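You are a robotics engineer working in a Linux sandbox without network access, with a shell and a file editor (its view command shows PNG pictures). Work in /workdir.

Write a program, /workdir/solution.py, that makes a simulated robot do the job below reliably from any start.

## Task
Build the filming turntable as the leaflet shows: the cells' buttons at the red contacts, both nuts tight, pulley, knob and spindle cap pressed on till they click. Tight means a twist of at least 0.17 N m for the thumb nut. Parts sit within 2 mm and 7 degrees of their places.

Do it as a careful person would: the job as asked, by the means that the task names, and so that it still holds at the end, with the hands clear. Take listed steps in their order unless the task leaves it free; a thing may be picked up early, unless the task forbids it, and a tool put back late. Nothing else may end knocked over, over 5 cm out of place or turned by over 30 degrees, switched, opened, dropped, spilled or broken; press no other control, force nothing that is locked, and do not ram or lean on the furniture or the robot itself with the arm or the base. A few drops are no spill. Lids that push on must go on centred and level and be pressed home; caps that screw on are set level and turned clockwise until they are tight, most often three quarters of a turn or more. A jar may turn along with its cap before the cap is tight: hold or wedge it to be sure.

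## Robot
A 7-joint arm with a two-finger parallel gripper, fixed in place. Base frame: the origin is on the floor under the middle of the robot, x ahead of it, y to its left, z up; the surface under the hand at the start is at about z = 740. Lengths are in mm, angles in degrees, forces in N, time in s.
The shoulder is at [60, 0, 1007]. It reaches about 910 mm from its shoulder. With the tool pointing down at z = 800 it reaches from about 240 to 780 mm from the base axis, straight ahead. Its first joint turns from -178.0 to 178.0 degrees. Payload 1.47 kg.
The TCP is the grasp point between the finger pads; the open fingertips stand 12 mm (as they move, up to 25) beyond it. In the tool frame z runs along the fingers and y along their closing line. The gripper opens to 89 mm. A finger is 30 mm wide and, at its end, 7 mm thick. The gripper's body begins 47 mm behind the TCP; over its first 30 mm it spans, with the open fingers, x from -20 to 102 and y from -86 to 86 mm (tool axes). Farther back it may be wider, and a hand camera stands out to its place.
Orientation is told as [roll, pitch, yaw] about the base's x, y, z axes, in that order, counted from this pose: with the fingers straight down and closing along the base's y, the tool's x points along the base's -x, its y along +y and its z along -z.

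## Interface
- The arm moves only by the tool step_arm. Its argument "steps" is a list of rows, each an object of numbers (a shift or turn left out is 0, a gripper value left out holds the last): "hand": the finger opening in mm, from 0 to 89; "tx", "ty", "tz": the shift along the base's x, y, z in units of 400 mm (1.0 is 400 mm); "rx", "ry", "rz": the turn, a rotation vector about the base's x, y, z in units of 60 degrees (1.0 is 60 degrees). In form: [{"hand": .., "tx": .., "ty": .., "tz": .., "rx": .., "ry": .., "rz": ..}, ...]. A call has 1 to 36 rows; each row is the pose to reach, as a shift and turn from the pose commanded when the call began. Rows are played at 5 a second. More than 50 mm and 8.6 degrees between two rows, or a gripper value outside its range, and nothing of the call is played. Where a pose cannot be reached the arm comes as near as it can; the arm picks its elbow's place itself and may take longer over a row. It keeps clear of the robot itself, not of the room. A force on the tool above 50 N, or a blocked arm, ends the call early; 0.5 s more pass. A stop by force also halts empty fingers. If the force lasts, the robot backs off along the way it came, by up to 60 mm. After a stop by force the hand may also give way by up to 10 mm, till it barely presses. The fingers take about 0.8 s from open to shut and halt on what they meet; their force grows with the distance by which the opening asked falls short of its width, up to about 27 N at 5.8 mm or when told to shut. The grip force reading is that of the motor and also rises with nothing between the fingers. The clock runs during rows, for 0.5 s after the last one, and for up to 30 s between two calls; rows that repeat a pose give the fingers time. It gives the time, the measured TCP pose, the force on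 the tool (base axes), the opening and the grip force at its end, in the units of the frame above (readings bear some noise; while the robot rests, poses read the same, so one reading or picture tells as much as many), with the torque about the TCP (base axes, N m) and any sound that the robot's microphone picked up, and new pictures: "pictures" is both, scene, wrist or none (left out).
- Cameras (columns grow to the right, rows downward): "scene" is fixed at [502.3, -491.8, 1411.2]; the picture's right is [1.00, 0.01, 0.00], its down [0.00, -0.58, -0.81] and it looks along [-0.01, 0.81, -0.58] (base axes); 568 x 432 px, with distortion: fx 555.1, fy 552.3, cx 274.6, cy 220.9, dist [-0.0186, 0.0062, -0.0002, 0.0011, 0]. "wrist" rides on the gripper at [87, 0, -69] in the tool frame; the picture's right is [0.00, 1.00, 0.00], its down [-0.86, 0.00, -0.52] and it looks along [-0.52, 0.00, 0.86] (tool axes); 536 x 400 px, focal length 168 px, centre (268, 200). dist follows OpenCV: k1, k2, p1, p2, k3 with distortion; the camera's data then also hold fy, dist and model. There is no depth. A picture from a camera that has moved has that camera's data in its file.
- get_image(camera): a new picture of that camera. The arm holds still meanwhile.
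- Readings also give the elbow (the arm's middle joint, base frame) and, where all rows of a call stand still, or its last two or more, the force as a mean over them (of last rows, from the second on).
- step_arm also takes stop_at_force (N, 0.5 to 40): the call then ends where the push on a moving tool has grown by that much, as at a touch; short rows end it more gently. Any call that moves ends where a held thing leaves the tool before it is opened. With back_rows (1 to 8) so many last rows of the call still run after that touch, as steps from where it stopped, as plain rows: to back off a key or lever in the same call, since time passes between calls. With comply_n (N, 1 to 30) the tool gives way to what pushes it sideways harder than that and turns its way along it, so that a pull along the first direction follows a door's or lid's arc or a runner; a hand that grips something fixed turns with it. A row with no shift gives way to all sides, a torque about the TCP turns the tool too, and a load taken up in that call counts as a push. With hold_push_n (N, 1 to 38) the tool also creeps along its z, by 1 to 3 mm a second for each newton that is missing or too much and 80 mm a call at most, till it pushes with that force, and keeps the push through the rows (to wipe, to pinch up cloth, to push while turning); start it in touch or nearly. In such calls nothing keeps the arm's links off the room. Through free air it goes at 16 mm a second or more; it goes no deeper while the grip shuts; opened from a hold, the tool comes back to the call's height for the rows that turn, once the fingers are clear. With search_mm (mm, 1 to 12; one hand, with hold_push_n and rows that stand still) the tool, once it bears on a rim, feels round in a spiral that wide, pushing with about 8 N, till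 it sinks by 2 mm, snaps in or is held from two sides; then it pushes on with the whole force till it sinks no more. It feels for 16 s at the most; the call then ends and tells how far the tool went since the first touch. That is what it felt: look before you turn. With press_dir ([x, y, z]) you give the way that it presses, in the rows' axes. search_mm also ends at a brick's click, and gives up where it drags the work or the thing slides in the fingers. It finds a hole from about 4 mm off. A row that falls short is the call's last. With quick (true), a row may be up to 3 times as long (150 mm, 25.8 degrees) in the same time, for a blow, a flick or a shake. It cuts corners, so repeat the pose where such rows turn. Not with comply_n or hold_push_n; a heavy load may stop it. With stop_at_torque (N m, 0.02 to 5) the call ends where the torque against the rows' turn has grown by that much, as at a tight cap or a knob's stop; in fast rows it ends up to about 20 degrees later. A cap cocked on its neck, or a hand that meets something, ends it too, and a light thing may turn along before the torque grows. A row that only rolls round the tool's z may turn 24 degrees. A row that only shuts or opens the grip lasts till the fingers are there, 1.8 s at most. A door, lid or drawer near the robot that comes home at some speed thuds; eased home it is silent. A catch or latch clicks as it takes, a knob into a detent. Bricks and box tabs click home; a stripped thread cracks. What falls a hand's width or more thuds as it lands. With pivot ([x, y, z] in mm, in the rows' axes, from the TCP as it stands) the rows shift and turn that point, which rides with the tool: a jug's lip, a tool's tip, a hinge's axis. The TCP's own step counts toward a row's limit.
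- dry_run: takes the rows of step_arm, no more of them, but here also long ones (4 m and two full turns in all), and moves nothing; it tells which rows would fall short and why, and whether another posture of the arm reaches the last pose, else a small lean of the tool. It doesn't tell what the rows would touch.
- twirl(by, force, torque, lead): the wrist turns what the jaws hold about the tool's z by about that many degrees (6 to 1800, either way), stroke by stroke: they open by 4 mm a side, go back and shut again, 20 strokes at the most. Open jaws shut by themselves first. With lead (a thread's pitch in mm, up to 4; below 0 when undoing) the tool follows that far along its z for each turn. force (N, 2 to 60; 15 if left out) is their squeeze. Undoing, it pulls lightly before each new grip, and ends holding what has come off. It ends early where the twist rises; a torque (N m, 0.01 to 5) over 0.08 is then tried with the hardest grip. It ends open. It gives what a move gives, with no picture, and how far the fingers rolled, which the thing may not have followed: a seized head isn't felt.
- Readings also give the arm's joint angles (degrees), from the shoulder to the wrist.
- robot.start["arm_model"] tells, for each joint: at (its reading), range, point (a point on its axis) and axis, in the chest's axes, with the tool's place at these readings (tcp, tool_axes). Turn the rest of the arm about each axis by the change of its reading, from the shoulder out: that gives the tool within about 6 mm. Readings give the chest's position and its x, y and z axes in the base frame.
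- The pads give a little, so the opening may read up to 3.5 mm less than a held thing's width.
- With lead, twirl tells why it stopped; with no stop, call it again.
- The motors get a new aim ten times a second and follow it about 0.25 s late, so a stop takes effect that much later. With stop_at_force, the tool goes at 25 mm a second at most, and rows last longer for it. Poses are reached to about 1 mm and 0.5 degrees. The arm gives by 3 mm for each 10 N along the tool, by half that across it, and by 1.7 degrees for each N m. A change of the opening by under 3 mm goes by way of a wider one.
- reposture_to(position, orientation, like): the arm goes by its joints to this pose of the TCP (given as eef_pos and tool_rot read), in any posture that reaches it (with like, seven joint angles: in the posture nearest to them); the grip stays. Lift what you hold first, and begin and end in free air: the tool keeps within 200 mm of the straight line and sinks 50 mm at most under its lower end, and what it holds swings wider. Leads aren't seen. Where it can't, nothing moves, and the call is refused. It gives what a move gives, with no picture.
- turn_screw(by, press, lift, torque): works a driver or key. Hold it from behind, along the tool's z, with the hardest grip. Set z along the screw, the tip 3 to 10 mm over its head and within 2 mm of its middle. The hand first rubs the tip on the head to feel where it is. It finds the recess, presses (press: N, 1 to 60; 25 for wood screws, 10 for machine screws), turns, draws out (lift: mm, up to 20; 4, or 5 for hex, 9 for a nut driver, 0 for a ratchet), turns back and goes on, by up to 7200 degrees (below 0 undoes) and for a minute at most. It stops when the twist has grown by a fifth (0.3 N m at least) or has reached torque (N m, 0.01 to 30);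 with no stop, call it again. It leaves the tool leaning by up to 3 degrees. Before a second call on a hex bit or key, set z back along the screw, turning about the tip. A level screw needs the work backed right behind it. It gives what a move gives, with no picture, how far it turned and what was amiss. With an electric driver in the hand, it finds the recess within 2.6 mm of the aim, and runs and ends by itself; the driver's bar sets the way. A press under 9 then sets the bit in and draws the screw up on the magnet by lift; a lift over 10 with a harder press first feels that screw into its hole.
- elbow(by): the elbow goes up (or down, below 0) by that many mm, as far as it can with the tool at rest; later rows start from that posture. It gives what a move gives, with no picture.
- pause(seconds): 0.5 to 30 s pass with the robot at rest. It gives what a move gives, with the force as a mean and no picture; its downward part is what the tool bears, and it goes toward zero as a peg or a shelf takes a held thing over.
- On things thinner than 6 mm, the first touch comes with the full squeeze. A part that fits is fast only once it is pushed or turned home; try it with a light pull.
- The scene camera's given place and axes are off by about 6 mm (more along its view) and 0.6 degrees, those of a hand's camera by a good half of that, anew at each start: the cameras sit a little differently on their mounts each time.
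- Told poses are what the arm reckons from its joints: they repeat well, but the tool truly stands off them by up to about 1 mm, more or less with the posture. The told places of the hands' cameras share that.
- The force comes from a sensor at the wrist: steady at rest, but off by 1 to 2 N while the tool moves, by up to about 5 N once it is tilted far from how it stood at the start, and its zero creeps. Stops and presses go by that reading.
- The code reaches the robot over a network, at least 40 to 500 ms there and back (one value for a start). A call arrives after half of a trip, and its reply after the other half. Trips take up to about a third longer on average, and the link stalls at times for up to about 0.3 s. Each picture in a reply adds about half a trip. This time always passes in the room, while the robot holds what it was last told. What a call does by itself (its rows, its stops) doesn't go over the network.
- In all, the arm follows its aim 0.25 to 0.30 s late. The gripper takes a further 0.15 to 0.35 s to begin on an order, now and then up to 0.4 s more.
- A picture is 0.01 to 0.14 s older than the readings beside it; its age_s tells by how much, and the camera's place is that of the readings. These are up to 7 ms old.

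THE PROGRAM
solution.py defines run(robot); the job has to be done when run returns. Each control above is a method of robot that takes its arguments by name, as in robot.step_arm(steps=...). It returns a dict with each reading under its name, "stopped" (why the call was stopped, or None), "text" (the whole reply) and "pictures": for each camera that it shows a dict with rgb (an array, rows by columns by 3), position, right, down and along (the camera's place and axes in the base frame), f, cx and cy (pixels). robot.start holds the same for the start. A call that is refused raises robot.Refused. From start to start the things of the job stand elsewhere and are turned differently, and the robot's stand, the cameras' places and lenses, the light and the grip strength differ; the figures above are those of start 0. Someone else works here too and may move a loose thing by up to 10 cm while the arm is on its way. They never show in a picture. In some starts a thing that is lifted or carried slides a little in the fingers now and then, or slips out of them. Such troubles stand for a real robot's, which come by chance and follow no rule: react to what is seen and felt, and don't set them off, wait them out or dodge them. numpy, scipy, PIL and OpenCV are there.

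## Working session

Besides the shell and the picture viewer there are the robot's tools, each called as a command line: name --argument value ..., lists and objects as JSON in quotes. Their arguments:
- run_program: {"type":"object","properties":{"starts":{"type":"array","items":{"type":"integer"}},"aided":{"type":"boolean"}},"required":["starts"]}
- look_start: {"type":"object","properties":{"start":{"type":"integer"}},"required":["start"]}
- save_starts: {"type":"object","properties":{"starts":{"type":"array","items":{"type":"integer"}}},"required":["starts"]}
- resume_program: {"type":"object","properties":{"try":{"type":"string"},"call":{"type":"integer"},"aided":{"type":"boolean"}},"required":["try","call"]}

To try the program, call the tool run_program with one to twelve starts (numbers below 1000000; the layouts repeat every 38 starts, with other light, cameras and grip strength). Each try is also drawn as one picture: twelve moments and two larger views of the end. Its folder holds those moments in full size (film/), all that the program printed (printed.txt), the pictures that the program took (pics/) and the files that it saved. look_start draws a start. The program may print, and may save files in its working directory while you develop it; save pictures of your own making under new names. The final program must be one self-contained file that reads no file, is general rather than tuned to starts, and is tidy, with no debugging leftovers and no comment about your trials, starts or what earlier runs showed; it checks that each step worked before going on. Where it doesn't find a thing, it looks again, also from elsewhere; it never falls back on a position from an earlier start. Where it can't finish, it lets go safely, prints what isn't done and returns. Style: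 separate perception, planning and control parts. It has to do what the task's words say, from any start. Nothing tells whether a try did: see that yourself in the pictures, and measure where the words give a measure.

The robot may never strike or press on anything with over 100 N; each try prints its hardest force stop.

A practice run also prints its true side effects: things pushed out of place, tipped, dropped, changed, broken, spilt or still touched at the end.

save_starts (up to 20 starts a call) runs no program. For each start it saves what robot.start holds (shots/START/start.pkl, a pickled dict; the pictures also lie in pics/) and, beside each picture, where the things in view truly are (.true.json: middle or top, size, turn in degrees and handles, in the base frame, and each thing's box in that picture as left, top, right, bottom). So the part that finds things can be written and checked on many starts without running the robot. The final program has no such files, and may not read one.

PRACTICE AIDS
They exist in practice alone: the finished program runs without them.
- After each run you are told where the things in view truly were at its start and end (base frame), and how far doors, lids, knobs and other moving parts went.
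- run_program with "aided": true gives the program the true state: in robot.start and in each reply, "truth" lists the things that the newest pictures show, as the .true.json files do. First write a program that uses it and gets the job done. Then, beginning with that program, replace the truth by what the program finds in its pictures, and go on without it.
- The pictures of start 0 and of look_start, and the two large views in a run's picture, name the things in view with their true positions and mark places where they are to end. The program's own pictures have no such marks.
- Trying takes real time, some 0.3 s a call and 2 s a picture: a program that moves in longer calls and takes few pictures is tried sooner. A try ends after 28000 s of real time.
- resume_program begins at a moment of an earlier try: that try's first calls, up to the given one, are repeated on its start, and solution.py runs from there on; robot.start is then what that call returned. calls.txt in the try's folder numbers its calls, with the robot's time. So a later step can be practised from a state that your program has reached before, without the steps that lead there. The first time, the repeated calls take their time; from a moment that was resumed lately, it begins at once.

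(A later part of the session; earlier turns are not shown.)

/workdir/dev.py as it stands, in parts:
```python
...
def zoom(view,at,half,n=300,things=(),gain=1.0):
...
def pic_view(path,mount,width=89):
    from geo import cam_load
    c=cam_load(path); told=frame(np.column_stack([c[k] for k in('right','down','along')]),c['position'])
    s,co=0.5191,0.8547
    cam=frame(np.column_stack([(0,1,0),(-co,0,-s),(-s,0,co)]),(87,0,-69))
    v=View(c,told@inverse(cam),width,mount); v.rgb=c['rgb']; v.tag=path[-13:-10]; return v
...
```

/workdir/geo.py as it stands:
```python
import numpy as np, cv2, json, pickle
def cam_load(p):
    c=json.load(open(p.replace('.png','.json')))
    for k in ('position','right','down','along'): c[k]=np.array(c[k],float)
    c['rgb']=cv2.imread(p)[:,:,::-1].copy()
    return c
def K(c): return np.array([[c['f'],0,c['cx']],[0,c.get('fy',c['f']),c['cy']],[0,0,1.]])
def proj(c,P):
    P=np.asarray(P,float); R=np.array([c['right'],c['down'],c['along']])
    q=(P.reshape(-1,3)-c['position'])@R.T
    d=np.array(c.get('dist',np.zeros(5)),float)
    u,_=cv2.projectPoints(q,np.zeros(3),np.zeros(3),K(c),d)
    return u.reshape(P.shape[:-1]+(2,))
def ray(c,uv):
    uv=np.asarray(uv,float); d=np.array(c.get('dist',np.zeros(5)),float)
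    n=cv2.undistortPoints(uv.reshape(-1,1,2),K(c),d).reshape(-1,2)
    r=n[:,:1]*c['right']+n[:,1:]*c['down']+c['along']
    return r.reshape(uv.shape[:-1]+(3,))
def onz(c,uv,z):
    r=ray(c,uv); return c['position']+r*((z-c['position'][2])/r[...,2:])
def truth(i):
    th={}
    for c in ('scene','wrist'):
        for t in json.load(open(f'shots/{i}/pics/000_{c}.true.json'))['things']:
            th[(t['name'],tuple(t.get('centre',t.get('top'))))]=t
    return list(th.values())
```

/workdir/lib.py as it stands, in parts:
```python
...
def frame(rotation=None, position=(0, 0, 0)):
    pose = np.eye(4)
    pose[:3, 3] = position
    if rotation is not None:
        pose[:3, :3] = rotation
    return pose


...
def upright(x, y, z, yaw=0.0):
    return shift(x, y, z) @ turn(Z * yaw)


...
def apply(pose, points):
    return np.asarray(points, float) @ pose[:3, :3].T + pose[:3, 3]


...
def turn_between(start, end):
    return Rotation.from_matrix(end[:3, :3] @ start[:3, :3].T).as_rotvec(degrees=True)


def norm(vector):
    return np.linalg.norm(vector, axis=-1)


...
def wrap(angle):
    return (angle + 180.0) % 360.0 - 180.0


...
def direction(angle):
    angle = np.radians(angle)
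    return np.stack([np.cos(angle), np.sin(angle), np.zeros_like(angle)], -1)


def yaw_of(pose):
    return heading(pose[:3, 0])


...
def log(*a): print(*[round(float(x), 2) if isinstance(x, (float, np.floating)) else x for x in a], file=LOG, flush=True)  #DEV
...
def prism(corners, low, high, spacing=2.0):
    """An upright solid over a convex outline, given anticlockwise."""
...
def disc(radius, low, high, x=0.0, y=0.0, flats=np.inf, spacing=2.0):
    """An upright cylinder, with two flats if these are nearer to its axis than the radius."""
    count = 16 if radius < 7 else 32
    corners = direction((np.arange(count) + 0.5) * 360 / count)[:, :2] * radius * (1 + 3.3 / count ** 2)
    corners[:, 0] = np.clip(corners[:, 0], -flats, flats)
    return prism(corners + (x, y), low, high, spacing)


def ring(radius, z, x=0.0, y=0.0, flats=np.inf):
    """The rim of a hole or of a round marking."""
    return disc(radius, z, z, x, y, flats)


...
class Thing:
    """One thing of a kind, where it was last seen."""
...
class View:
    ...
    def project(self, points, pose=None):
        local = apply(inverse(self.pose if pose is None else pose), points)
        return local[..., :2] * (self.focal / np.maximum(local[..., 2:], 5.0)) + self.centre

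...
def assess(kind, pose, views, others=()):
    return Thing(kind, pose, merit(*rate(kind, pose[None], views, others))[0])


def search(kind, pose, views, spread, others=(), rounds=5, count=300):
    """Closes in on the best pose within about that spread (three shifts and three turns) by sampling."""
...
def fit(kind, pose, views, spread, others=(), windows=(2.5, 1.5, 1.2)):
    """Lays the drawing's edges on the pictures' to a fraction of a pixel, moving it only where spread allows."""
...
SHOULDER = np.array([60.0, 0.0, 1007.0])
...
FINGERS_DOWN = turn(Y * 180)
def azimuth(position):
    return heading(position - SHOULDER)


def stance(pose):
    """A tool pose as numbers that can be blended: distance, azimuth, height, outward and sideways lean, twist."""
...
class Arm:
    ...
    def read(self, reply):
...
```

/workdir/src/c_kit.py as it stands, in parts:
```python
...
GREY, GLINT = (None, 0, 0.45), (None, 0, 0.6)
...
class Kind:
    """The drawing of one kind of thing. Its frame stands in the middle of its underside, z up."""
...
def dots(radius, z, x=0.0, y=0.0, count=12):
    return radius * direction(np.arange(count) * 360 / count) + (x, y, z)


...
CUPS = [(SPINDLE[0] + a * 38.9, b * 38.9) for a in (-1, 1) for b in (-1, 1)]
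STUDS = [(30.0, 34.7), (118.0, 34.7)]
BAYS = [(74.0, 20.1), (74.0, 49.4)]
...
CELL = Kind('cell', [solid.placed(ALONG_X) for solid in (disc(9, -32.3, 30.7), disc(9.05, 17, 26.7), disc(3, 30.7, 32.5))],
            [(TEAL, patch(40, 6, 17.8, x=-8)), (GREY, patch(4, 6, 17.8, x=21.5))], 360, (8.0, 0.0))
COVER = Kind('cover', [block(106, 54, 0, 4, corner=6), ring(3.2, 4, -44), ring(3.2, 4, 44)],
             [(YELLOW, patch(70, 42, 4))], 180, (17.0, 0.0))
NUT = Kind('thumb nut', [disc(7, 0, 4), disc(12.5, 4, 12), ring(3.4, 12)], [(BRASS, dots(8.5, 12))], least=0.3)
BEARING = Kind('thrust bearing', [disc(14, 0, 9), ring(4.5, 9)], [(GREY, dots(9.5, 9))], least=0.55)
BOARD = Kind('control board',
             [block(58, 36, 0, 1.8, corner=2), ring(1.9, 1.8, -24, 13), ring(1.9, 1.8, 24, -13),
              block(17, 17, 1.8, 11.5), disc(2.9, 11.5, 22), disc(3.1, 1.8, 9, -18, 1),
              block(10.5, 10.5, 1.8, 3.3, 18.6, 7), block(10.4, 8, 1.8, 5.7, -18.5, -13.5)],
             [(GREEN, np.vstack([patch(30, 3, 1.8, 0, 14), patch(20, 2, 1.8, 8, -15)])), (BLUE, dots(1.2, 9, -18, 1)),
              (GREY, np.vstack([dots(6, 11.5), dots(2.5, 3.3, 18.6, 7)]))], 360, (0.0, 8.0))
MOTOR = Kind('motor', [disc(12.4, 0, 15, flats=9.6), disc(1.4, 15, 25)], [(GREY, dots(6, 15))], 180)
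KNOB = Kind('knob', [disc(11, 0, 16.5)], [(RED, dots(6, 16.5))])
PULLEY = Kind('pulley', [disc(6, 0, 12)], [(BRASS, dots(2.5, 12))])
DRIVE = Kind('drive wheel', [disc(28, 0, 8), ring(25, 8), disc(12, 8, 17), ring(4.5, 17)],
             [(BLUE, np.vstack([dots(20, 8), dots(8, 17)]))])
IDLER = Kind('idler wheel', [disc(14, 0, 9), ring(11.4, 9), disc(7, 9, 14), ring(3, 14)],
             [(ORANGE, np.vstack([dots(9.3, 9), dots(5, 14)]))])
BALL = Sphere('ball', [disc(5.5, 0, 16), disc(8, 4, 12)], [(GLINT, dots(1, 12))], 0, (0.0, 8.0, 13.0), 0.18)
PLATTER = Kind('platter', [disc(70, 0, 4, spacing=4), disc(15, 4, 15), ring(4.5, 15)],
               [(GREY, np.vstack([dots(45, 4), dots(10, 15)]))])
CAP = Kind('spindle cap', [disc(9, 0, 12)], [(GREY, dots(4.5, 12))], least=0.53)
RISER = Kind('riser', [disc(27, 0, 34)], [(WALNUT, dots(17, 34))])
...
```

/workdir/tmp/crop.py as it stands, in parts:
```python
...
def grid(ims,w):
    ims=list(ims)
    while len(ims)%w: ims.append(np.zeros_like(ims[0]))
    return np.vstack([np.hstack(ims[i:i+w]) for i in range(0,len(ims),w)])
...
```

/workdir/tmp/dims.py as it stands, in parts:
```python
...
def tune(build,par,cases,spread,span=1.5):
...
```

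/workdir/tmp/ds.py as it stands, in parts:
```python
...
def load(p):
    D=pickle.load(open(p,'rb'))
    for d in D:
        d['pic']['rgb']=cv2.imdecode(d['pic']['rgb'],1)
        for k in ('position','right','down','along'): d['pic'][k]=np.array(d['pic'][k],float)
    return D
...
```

```bash
cd /workdir && cat > tmp/t9.py <<'E'
import sys; sys.path.insert(0,'.')
from dev import *
from geo import truth
R=lambda p: norm(np.array(p[:2])-SHOULDER[:2])
rows=[]
for i in range(38):
    T=truth(i)
    b=[t for t in T if t['name']=='turntable base']
    if not b: print(i,'no base'); continue
    b=b[0]; B=upright(*b['centre'][:2],740,b['yaw'])
    r=lambda at: round(R(apply(B,(*at,0))))
    def rs(n): return sorted([round(R(t['centre'])) for t in T if t['name']==n])[::-1]
    def rel(at): return round(wrap(b['yaw']+90-azimuth(apply(B,(*at,0)))))
    far=max([(round(R(t['centre'])),t['name']) for t in T if 'centre' in t and t['name'] in('small motor','idler wheel','thrust bearing','drive wheel','turntable platter','walnut riser','drive pulley','thumb nut','speed knob','spindle cap')] or [(0,'')])
    rows.append((r((0,0)),f"{i:2d} az{azimuth(B[:3,3]):4.0f} base {r((0,0))} rel {rel((74,35)):4d} bays {[r(a) for a in BAYS]} studs {[r(a) for a in STUDS]} cups {max(r(a) for a in CUPS)} | cover {rs('cell cover')} cells {rs('teal cell')} board {rs('control board')} balls {rs('steel ball')[:2]} {far}"))
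for _,s in sorted(rows): print(s)
E
python tmp/t9.py
```

```text
23 az  54 base 529 rel   -1 bays [543, 572] studs [559, 559] cups 587 | cover [606] cells [517, 491] board [632] balls [702, 630] (609, 'turntable platter')
17 az  45 base 544 rel    5 bays [567, 596] studs [579, 587] cups 594 | cover [638] cells [565, 522] board [720] balls [655, 647] (661, 'idler wheel')
24 az  37 base 545 rel   12 bays [576, 605] studs [583, 601] cups 583 | cover [672] cells [608, 558] board [399] balls [625, 437] (560, 'turntable platter')
 6 az  55 base 550 rel   -3 bays [561, 591] studs [580, 576] cups 611 | cover [607] cells [521, 491] board [539] balls [668, 434] (637, 'walnut riser')
27 az  46 base 553 rel    5 bays [575, 604] studs [587, 595] cups 603 | cover [678] cells [599, 562] board [680] balls [740, 676] (655, 'turntable platter')
15 az  60 base 561 rel   -7 bays [566, 595] studs [588, 576] cups 627 | cover [589] cells [510, 473] board [549] balls [436, 422] (678, 'turntable platter')
 7 az  55 base 571 rel    3 bays [591, 620] studs [605, 610] cups 623 | cover [662] cells [564, 550] board [575] balls [745, 637] (639, 'turntable platter')
10 az -22 base 573 rel   24 bays [619, 646] studs [616, 652] cups 606 | cover [733] cells [685, 625] board [831] balls [796, 691] (660, 'walnut riser')
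14 az  42 base 575 rel    3 bays [595, 624] studs [609, 614] cups 626 | cover [689] cells [612, 573] board [539] balls [739, 656] (653, 'idler wheel')
13 az  40 base 588 rel    8 bays [613, 643] studs [624, 635] cups 632 | cover [711] cells [640, 595] board [554] balls [755, 518] (625, 'turntable platter')
 1 az  30 base 591 rel  -26 bays [571, 597] studs [605, 566] cups 676 | cover [559] cells [457, 450] board [332] balls [645, 613] (740, 'turntable platter')
 4 az  37 base 592 rel   18 bays [631, 659] studs [633, 659] cups 627 | cover [711] cells [640, 595] board [768] balls [641, 488] (617, 'idler wheel')
16 az  53 base 593 rel    0 bays [609, 638] studs [625, 625] cups 649 | cover [655] cells [567, 539] board [451] balls [723, 641] (671, 'turntable platter')
33 az  44 base 594 rel    0 bays [610, 639] studs [626, 626] cups 650 | cover [697] cells [625, 581] board [758] balls [511, 442] (718, 'turntable platter')
22 az  54 base 597 rel   -4 bays [608, 637] studs [626, 621] cups 658 | cover [668] cells [588, 552] board [425] balls [683, 479] (697, 'idler wheel')
18 az  51 base 599 rel    0 bays [614, 644] studs [630, 630] cups 654 | cover [655] cells [567, 539] board [669] balls [653, 597] (714, 'walnut riser')
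31 az  39 base 600 rel   12 bays [631, 660] studs [638, 656] cups 637 | cover [711] cells [644, 597] board [539] balls [737, 506] (618, 'turntable platter')
28 az  47 base 604 rel    3 bays [624, 653] studs [638, 643] cups 655 | cover [681] cells [604, 565] board [465] balls [510, 459] (696, 'turntable platter')
 0 az  37 base 605 rel    3 bays [625, 655] studs [639, 644] cups 655 | cover [755] cells [681, 640] board [841] balls [759, 750] (776, 'turntable platter')
 2 az  50 base 607 rel    0 bays [623, 652] studs [639, 639] cups 661 | cover [704] cells [613, 589] board [479] balls [722, 636] (750, 'turntable platter')
11 az  53 base 626 rel    3 bays [646, 675] studs [660, 664] cups 678 | cover [696] cells [611, 580] board [505] balls [780, 615] (710, 'turntable platter')
29 az  45 base 636 rel  161 bays [636, 608] studs [609, 638] cups 671 | cover [714] cells [632, 598] board [467] balls [802, 667] (778, 'turntable platter')
34 az  51 base 642 rel    5 bays [664, 693] studs [676, 684] cups 689 | cover [695] cells [604, 579] board [436] balls [703, 513] (803, 'idler wheel')
 3 az  55 base 648 rel   -3 bays [660, 689] studs [678, 673] cups 707 | cover [692] cells [597, 578] board [470] balls [762, 551] (758, 'idler wheel')
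20 az  48 base 651 rel  -12 bays [651, 679] studs [676, 657] cups 722 | cover [768] cells [677, 652] board [759] balls [602, 536] (751, 'turntable platter')
19 az  53 base 652 rel    4 bays [673, 702] studs [686, 692] cups 701 | cover [689] cells [602, 572] board [433] balls [735, 653] (730, 'turntable platter')
21 az  54 base 655 rel  165 bays [649, 621] studs [626, 648] cups 692 | cover [753] cells [658, 639] board [570] balls [682, 629] (789, 'drive wheel')
37 az  45 base 658 rel    6 bays [683, 712] studs [694, 703] cups 703 | cover [732] cells [652, 616] board [712] balls [712, 627] (663, 'thrust bearing')
26 az  40 base 665 rel    6 bays [689, 718] studs [700, 709] cups 710 | cover [800] cells [723, 685] board [706] balls [720, 636] (804, 'turntable platter')
 9 az  45 base 680 rel    3 bays [700, 729] studs [714, 718] cups 730 | cover [781] cells [703, 664] board [809] balls [789, 751] (819, 'turntable platter')
35 az  46 base 680 rel    1 bays [697, 726] studs [712, 714] cups 732 | cover [766] cells [678, 649] board [507] balls [707, 683] (799, 'walnut riser')
12 az  44 base 681 rel    6 bays [705, 734] studs [716, 725] cups 726 | cover [804] cells [726, 689] board [620] balls [563, 546] (735, 'turntable platter')
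 5 az  54 base 695 rel   -9 bays [699, 728] studs [721, 708] cups 761 | cover [762] cells [669, 647] board [751] balls [583, 559] (770, 'turntable platter')
30 az  38 base 695 rel   15 bays [730, 758] studs [734, 757] cups 731 | cover [820] cells [743, 704] board [565] balls [595, 580] (718, 'turntable platter')
32 az  48 base 701 rel    3 bays [722, 751] studs [735, 741] cups 750 | cover [761] cells [690, 644] board [569] balls [582, 543] (759, 'turntable platter')
36 az  45 base 704 rel    3 bays [725, 754] studs [738, 743] cups 753 | cover [780] cells [695, 664] board [577] balls [741, 686] (718, 'turntable platter')
25 az  46 base 706 rel    2 bays [725, 755] studs [740, 743] cups 757 | cover [782] cells [700, 666] board [710] balls [738, 590] (747, 'turntable platter')
 8 az  53 base 709 rel   -1 bays [725, 754] studs [741, 740] cups 763 | cover [729] cells [643, 613] board [835] balls [752, 549] (749, 'turntable platter')
```

```bash
cd /workdir && cat > tmp/v3.py <<'E'
import sys; sys.path.insert(0,'.')
from dev import *
import re
run='014_start6'; st=pickle.load(open(f'runs/{run}/state00.pkl','rb'))
L=open(f'runs/{run}/log.txt').read()
helds=[(np.array(m[0].split(),float),float(m[1])) for m in re.findall(r'held \[(.*?)\] width (\S+)',L)]
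nums=sorted(int(p[-13:-10]) for p in glob.glob(f'runs/{run}/pics/*wrist.png'))
print(len(nums),len(helds))
hover=[50,68,88,113,135,155,171,187,205,227,247,269,288,307,324,338,351,370,390]
hover=[nums[i] for i in range(len(nums)) if i%5==4] if 0 else hover
ims=[]
kinds=[CELL,CELL,COVER,NUT,NUT,BEARING,BOARD,MOTOR,KNOB,PULLEY,DRIVE,IDLER,BALL,BALL,BALL,BALL,PLATTER,CAP,RISER]
hover=[nums[4+5*i] for i in range(19)]
print(hover)
for n,(h,w),k in zip(hover,helds,kinds):
    v=pic_view(f'runs/{run}/pics/{n:03d}_wrist.png',st['mount'],w)
    pos=apply(v.tool,h); yaw=yaw_of(st['base'])
    p=upright(*pos,yaw)
    q=fit(k,search(k,p,[v],(0,0,4,0,0,0)),[v],(0,0,2,0,0,0))
    r=fit(k,q,[v],(2,2,2,4,4,2*bool(k.symmetry)))
    print(k.name,'nominal',round(assess(k,p,[v]).score,2),'z only',round(q[2,3]-p[2,3],1),round(assess(k,q,[v]).score,2),'free',v.tool[:3,:3].T@(r[:3,3]-p[:3,3]),turn_between(p,r)@v.tool[:3,:3],round(assess(k,r,[v]).score,2))
    im=zoom(v,apply(p,Z*k.height/2),max(25,k.radius*1.1),280,[Thing(k,p)]); ims.append(im)
cv2.imwrite('tmp/o.png',grid(ims,5))
E
python tmp/v3.py
```

```text
96 19
[50, 68, 88, 113, 135, 155, 171, 187, 205, 227, 247, 269, 288, 307, 324, 338, 351, 370, 390]
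cell nominal 0.35 z only -3.0 0.64 free [ 2.2   4.9  -0.69] [-32.64   1.95   0.1 ] 0.58
cell nominal 0.62 z only -0.1 0.62 free [ 1.18  2.95 -2.01] [-21.83   1.65   0.54] 0.63
cover nominal 0.91 z only 0.1 0.91 free [-1.2  -0.38  2.16] [-0.76 -0.94  0.29] 0.9
thumb nut nominal 0.6 z only -0.2 0.58 free [-3.15 -0.02  2.91] [ 0.64 -1.42  0.  ] 0.63
thumb nut nominal 0.57 z only -0.4 0.55 free [-2.28 -0.14  2.46] [-3.42  0.72 -0.01] 0.68
thrust bearing nominal 0.61 z only -1.2 0.68 free [-1.99  0.18  3.09] [-0.29 -0.13 -0.  ] 0.69
control board nominal 0.63 z only -1.5 0.62 free [-0.08 -0.57  1.39] [ 0.31 -0.51 -0.08] 0.63
motor nominal -0.03 z only 5.3 0.04 free [-2.31 -1.16 -2.66] [5.38 1.19 6.59] 0.14
knob nominal 0.46 z only 0.5 0.47 free [-0.17  0.24  0.08] [-2.    1.15 -0.  ] 0.49
pulley nominal 0.75 z only -0.0 0.75 free [-9.12 -0.61  9.04] [-1.3   3.16 -0.01] 0.76
drive wheel nominal 0.8 z only -2.1 0.82 free [-0.36  0.1   2.43] [-0.67 -0.59  0.  ] 0.82
idler wheel nominal 0.55 z only -1.6 0.66 free [-2.04  0.09  3.36] [-0.43 -2.05  0.02] 0.69
ball nominal -0.1 z only -0.8 -0.12 free [-1.87  0.04  2.79] [-0.06  1.15  0.  ] -0.12
ball nominal -0.25 z only -1.8 -0.26 free [-0.52 -0.08  2.4 ] [-0.04  0.3   0.  ] -0.26
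ball nominal -0.04 z only 0.4 -0.04 free [-2.26  1.4   3.61] [-11.69  13.97   0.08] -0.06
ball nominal -0.16 z only -3.1 0.09 free [0.29 1.55 2.57] [0.85 0.12 0.  ] -0.04
platter nominal 0.49 z only -1.6 0.47 free [-0.63  0.31  2.21] [ 0.46 -1.13 -0.  ] 0.54
spindle cap nominal 0.26 z only 1.5 0.38 free [ 6.69  0.65 -8.36] [-2.13  0.35 -0.02] 0.56
riser nominal 0.56 z only -1.7 0.61 free [0.28 0.07 1.4 ] [-0.48 -0.19 -0.  ] 0.6
```

View /workdir/tmp/o.png

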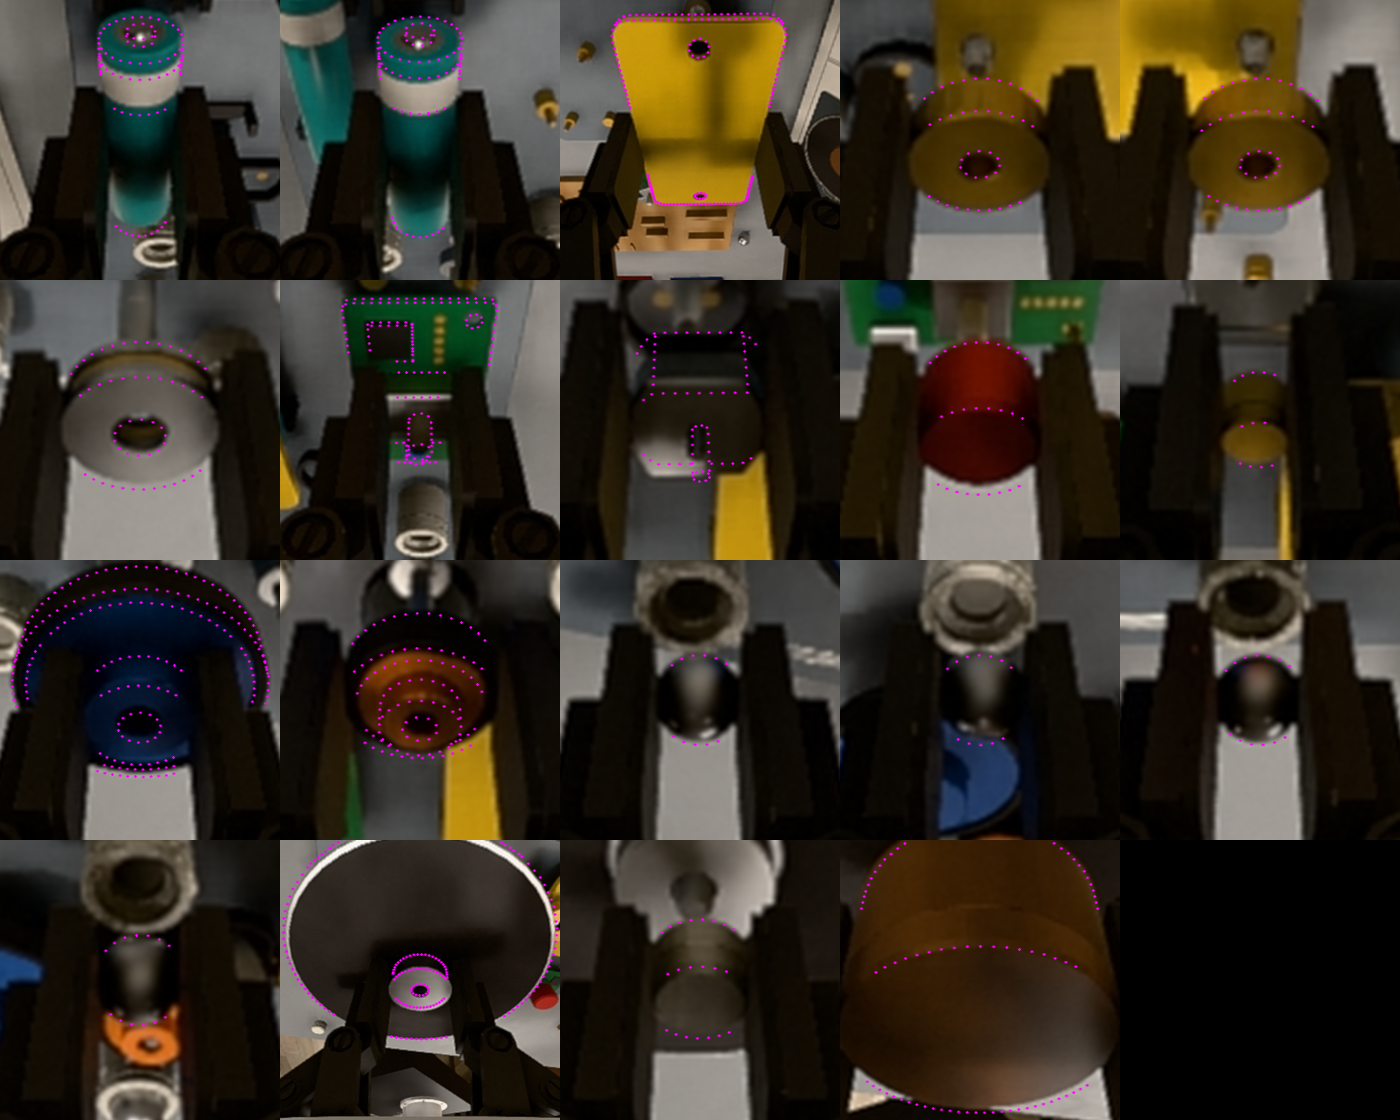

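```bash
cd /workdir && cat tmp/dims.py; python - <<'E'
from geo import truth
import collections
S=collections.defaultdict(set)
for i in range(38):
    for t in truth(i):
        S[t['name']].add(tuple(t.get('size',())))
for k,v in S.items(): print(k,sorted(v)[:3])
E
cat > tmp/v4.py <<'E'
import sys; sys.path.insert(0,'.')
from dev import *
run='014_start6'; st=pickle.load(open(f'runs/{run}/state00.pkl','rb'))
ims=[]
for n,w,at in ((178,89,(572,32.5,752)),(179,89,(572,32.5,752)),(180,46,(572,32.5,752)),(187,25,None),(195,29,0),(205,29,0)):
    v=pic_view(f'runs/{run}/pics/{n:03d}_wrist.png',st['mount'],w)
    if at is None: at=apply(v.tool,(-8.24,.5,20))
    if at is 0: at=apply(st['base'],(9,0,22))
    ims.append(zoom(v,at,22,440,[],1.6))
cv2.imwrite('tmp/o.png',grid(ims,3))
E
python tmp/v4.py 2>/dev/null
```

```text
from dev import *
def steepness(kind,pose,views,others=()):
    tot=0;n=0
    for v in views:
        P,N=v.outline(kind,pose,others); px=v.project(apply(pose,P))
        g=norm(sample(v.tones[...,:3].copy(),px+.5*N)-sample(v.tones[...,:3].copy(),px-.5*N)); tot+=np.sqrt(g).sum(); n+=len(g)
    return tot/max(n,1)
def tune(build,par,cases,spread,span=1.5):
    par=dict(par); cases=[list(c) for c in cases]
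    for it in range(3):
        k=build(**par)
        for c in cases: c[0]=fit(k,c[0],c[1],spread)
        for name in par:
            vals=par[name]+np.linspace(-span,span,9)/(1+it)
            sc=[sum(steepness(build(**{**par,name:x}),c[0],c[1]) for c in cases) for x in vals]
            par[name]=round(float(vals[np.argmax(sc)]),2)
    print(par,[(c[0][:3,3],round(yaw_of(c[0]),1)) for c in cases],flush=True); return par,build(**par),cases
K=lambda s:Kind('x',s,[])
turntable base [(260.0, 144.0, 67.0)]
small motor [(19.0, 25.0, 25.0)]
idler wheel [(28.0, 28.0, 14.0)]
thrust bearing [(28.0, 28.0, 9.0)]
drive wheel [(56.0, 56.0, 17.0)]
steel ball [(16.0, 16.0, 16.0)]
cell cover [(106.0, 54.0, 4.0)]
control board [(58.0, 36.0, 22.0)]
turntable platter [(140.0, 140.0, 15.0)]
walnut riser [(54.0, 54.0, 34.0)]
drive pulley [(12.0, 12.0, 12.0)]
teal cell [(65.0, 18.0, 18.0)]
```

View /workdir/tmp/o.png

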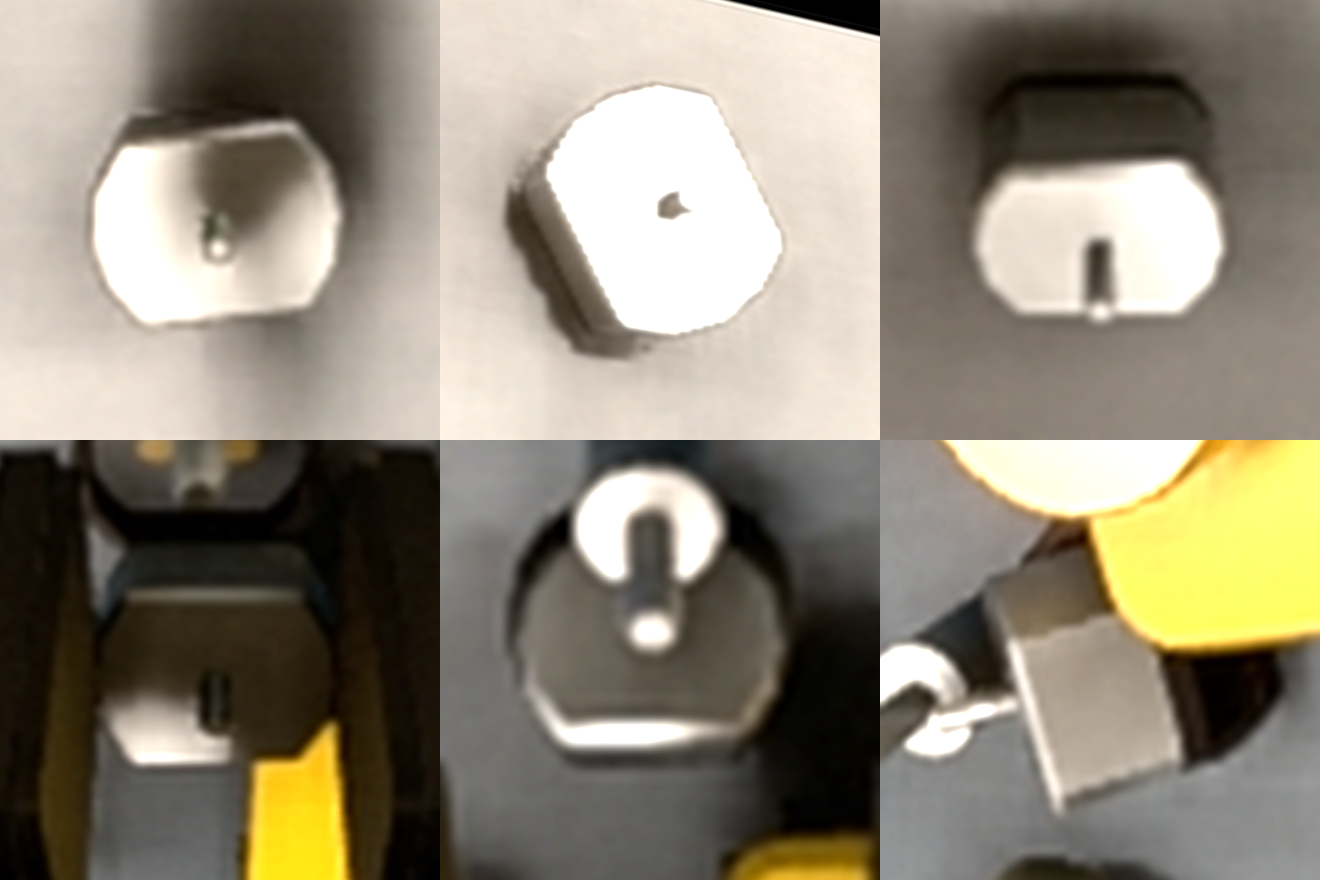

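```bash
cd /workdir && awk '/== motor/,/== knob/' runs/014_start6/log.txt | cut -c1-110 | head -24; grep -n " 69[0-9]\.\| 70[0-9]\.\| 71[0-9]\." runs/014_start6/calls.txt
```

```text
== motor
     688.3 [570.8  86.9 817.5] w 88.8 F [ 0.2 -0.1 -0.2] T [0.02 0.02 0.01] 
     691.6 [494.9 103.8 817.4] w 88.8 F [ 0.4 -0.3  0.3] T [0.06 0.04 0.01] 
  seen motor [572.77  32.12 740.6 ] [-0.82 -0.83  0.  ] 0.46 0
  plan 4.28 [514.85   2.59 772.76  -0.     0.   -82.61] [548.95  54.54 783.26   0.     0.    79.89] [-9.   -0.
     695.9 [574.7  23.3 802.2] w 46.8 F [ 0.3 -0.2  0.3] T [0.04 0.03 0.01] 
  last look [-0.6   0.08  0.  ] 0.53
     697.7 [574.7  23.3 802.2] w 32.8 F [ 0.4 -0.1  0.5] T [0.02 0.05 0.01] 
     698.9 [574.1  23.4 792.7] w 32.8 F [ 0.3 -0.1  0.2] T [0.03 0.04 0.01] 
     701.1 [574.5  24.  772.5] w 32.8 F [ 0.4 -0.3  0.1] T [0.06 0.04 0.02] 
  at take [-0.65 -0.61  0.26]
     702.5 [574.5  24.  772.6] w 24.8 F [ 0.2 -0.3  0.6] T [0.07 0.05 0.02] 
  held [-8.24  0.5  32.03] width 24.8 24.8
     704.6 [574.   23.2 797.1] w 24.8 F [ 0.6 -0.1 -0.1] T [0.02 0.07 0.01] 
     709.8 [472.7 348.6 833.7] w 24.8 F [ 0.4 -0.5  0.2] T [0.09 0.04 0.01] 
     712.9 [378.4 450.  806.5] w 24.8 F [-0.4  2.2  6.4] T [ 0.02 -0.06  0.06] 
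  base [ 0.27  0.22 -0.32] -0.27 0.76
     714.6 [378.6 447.3 793.8] w 24.8 F [-1.4  0.  -2.4] T [0.09 0.09 0.  ] 
  above [-0.79 -0.12 10.67]
     717.2 [379.8 447.2 787.6] w 24.8 F [ 0.2 -0.1  0.5] T [-0.01  0.09  0.01] stopped in row 9: the force on 
  down [0.12 0.67 4.47] True
     725.0 [375.7 451.5 784.8] w 24.8 F [ 0.7 -1.1  0.9] T [0.03 0.07 0.  ] stopped in row 5: it sank and bear
  searched [-5.82  0.72  1.67] stopped in row 5: it sank and bears again, or is held from two sides; the comma
     726.4 [375.9 451.6 784.9] w 24.8 F [ 0.3 -0.8  1. ] T [0.05 0.01 0.01] stopped in row 4: the force on the
140:140 691.6 s step_arm
141:141 695.9 s step_arm
142:142 697.7 s step_arm
143:143 698.9 s step_arm
144:144 701.1 s step_arm
145:145 702.5 s step_arm
146:146 704.6 s step_arm
147:147 709.8 s step_arm
148:148 712.9 s step_arm
149:149 714.6 s step_arm
150:150 717.2 s step_arm
```

```bash
cd /workdir && cat > tmp/v5.py <<'E'
import sys; sys.path.insert(0,'.')
from dev import *
from tmp.dims import *
run='014_start6'; st=pickle.load(open(f'runs/{run}/state00.pkl','rb'))
V=lambda *a:[pic_view(f'runs/{run}/pics/{n:03d}_wrist.png',st['mount'],w) for n,w in a]
def motor(r,f,h,s,t):
    a=np.degrees(np.arcsin(f/r)); ang=np.concatenate([np.linspace(90-a,90+a,5),np.linspace(270-a,270+a,5)])
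    return Kind('m',[prism(r*direction(ang)[:,:2],0,h),disc(s,h,t)],[(GREY,dots(6,h))],180)
vs=V((178,89),(179,89),(180,46))
p,k,c=tune(motor,dict(r=12.5,f=9.5,h=15,s=1.3,t=25),[(upright(572,32.3,740.6,-80),vs)],(2,2,0,0,0,3))
print([assess(k,c[0][0],[v]).score for v in vs])
ims=[zoom(v,apply(c[0][0],Z*12),22,400,[Thing(k,c[0][0])]) for v in vs]
vs=V((197,89),(198,89),(199,44))
p,k,c=tune(lambda r,h:K([disc(r,0,h)]),dict(r=11,h=16),[(upright(295.8,272.2,740.6,0),vs)],(2,2,0,0,0,0))
ims+=[zoom(v,apply(c[0][0],Z*8),22,400,[Thing(k,c[0][0])]) for v in vs]
vs=V((343,89),(344,89),(345,56))
p,k,c=tune(lambda R,H,r,h,o:K([disc(R,0,H),disc(r,H,h),ring(o,h)]),dict(R=70,H=4,r=17,h=15,o=4.5),[(upright(224,606,740.6,0),vs)],(2,2,0,0,0,0))
ims+=[zoom(v,apply(c[0][0],Z*8),75 if i else 30,400,[Thing(k,c[0][0])]) for i,v in enumerate(vs)]
cv2.imwrite('tmp/o.png',grid(ims,3))
E
python tmp/v5.py 2>&1 | tail
```

```text
{'r': 12.12, 'f': 9.31, 'h': 15.06, 's': 0.81, 't': 22.25} [(array([572.43,  32.23, 740.6 ]), np.float64(-78.5))]
[np.float64(0.5418118848015803), np.float64(0.3112765112039157), np.float64(0.4387948354716636)]
{'r': 10.62, 'h': 13.62} [(array([296.11, 271.91, 740.6 ]), np.float64(0.0))]
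{'R': 68.87, 'H': 2.12, 'r': 17.0, 'h': 15.26, 'o': 4.31} [(array([223.57, 605.72, 740.6 ]), np.float64(0.0))]
```

View /workdir/tmp/o.png

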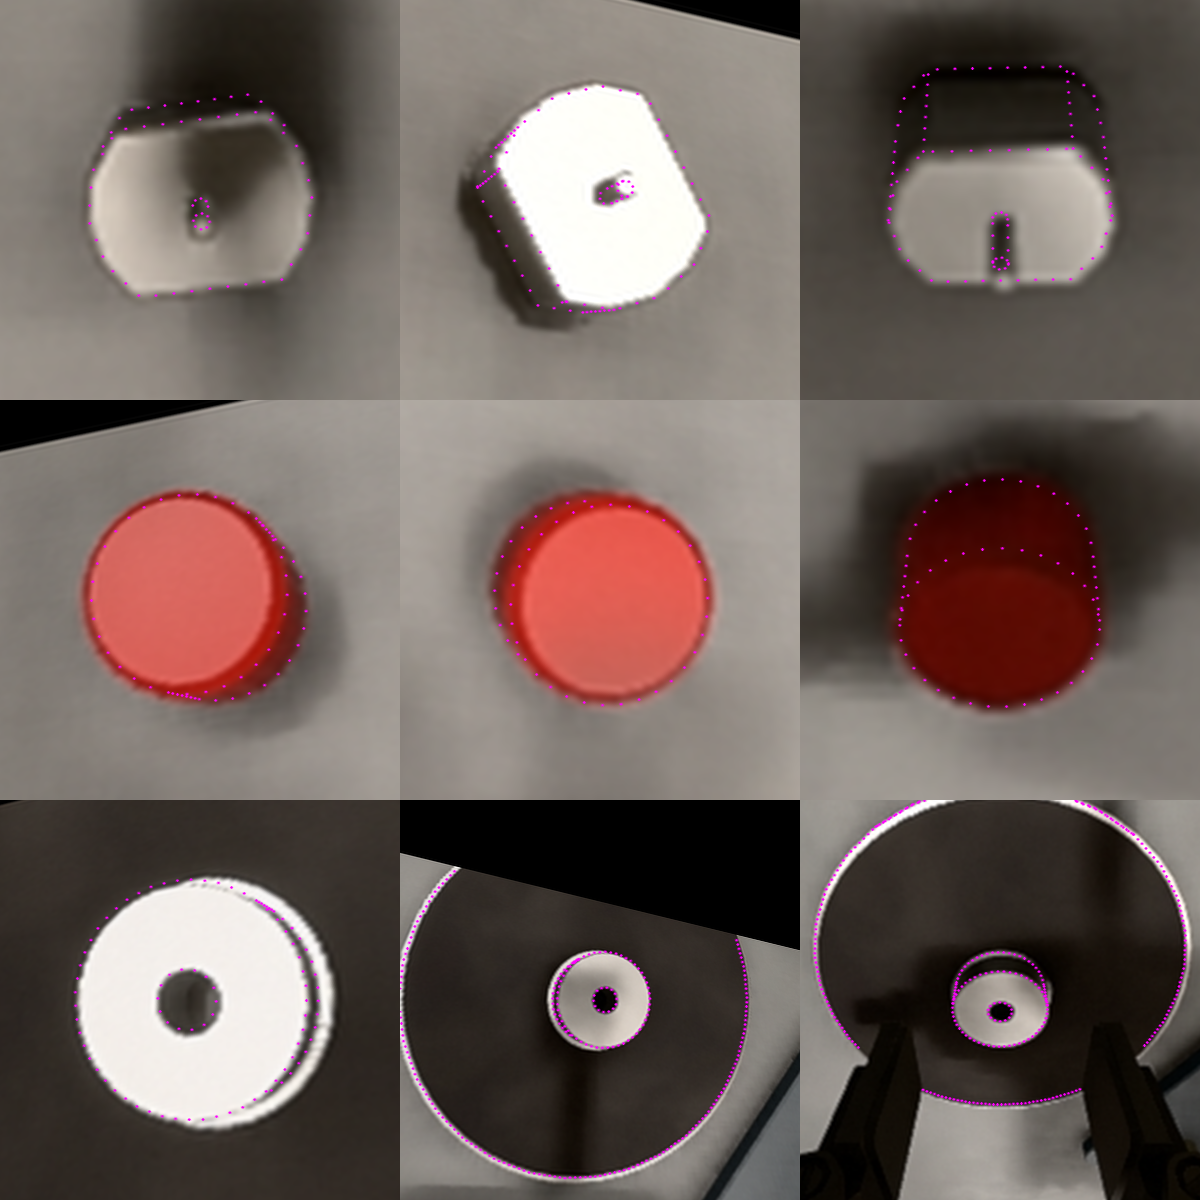

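```bash
cd /workdir && cat > tmp/v6.py <<'E'
import sys; sys.path.insert(0,'.')
from dev import *
from tmp.crop import ortho,Rz
from geo import cam_load
out=[]
for i in range(38):
    d=pickle.load(open(f'shots/{i}/start.pkl','rb'))
    p=frame(Rotation.from_euler('xyz',d['tool_rot'],degrees=True).as_matrix()@FINGERS_DOWN[:3,:3],d['eef_pos'])
    out.append((i,round(stance(p)[5]),round(d['joint angles'][6]),round(stance(p)[1]),round(p[2,3])))
print(out); print(d['arm_model']['joints'][6] if isinstance(d['arm_model'],dict) and 'joints' in d['arm_model'] else d['arm_model'])
run='014_start6'; st=pickle.load(open(f'runs/{run}/state00.pkl','rb'))
T=[p for n,p,s in st['fixtures'] if n=='tray'][0]; print(T[:3,3],yaw_of(T))
ims=[]
for n in (162,163,312,313):
    v=pic_view(f'runs/{run}/pics/{n:03d}_wrist.png',st['mount'],89)
    u,w=np.meshgrid(np.arange(-90,90,.3),np.arange(105,-45,-.3)); P=apply(T,np.stack([u,w,0*u+17],-1))
    im=cv2.remap(np.ascontiguousarray(v.rgb[:,:,::-1]),v.project(P).astype(np.float32),None,cv2.INTER_LANCZOS4)
    for x in range(-80,81,10):
        for y in range(-40,101,10): cv2.circle(im,(int((x+90)/.3),int((105-y)/.3)),2 if x==0 or y==0 else 1,(0,255,0),-1)
    ims.append(im)
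cv2.imwrite('tmp/o.png',grid(ims,2))
E
python tmp/v6.py
```

```text
[(0, 150, -150, 30, 985), (1, 144, -144, 36, 1074), (2, 129, -130, 51, 1051), (3, 148, -143, 32, 1033), (4, 101, -101, 79, 1018), (5, 114, -114, 66, 1019), (6, 157, -136, 23, 1075), (7, 120, -120, 60, 1001), (8, 158, -138, 22, 1008), (9, 147, -147, 33, 989), (10, 164, -142, 16, 1052), (11, 104, -104, 76, 984), (12, 84, -84, 96, 1054), (13, 168, -139, 12, 1071), (14, 106, -106, 74, 1018), (15, 111, -111, 69, 1088), (16, 140, -139, 40, 1087), (17, 165, -134, 15, 1047), (18, 168, -142, 12, 1039), (19, 85, -85, 95, 987), (20, 107, -107, 73, 1024), (21, 137, -137, 43, 1073), (22, 104, -105, 76, 1012), (23, 150, -143, 30, 1038), (24, 176, -164, 4, 1012), (25, 161, -134, 19, 982), (26, 136, -136, 44, 1003), (27, 104, -104, 76, 1055), (28, 173, -141, 7, 1063), (29, 155, -142, 25, 1059), (30, 159, -140, 21, 1088), (31, 146, -143, 34, 1068), (32, 164, -134, 16, 1019), (33, 96, -96, 84, 988), (34, 153, -140, 27, 1008), (35, 133, -133, 47, 1061), (36, -178, -148, -2, 1002), (37, 174, -140, 6, 996)]
{'at': [89.02, -45.38, -64.2, 123.64, -40.26, 82.52, -140.11], 'range': [[-175.0, 175.0], [-116.0, 118.0], [-175.0, 175.0], [-3.0, 181.0], [-175.0, 175.0], [-95.0, 178.0], [-175.0, 175.0]], 'point': [[60.0, 0.0, 0.0], [60.0, 0.0, 0.0], [56.4, -208.5, 205.8], [104.0, -193.3, 222.1], [402.5, -9.0, 235.7], [402.5, -9.0, 235.7], [460.8, 39.7, 138.6]], 'axis': [[0.0, 0.0, 1.0], [-0.9999, 0.0172, 0.0], [-0.0122, -0.7117, 0.7024], [-0.4242, 0.6398, 0.6409], [0.7606, 0.6358, -0.1312], [-0.6413, 0.7673, 0.0003], [-0.001, -0.0004, -1.0]], 'slides': [False, False, False, False, False, False, False], 'tcp': [460.6, 39.6, -11.1], 'tool_axes': [[-1.0, 0.0, 0.001], [0.0, 1.0, -0.0004], [-0.001, -0.0004, -1.0]]}
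[548.59 235.97 740.6 ] -44.84119745693601
```

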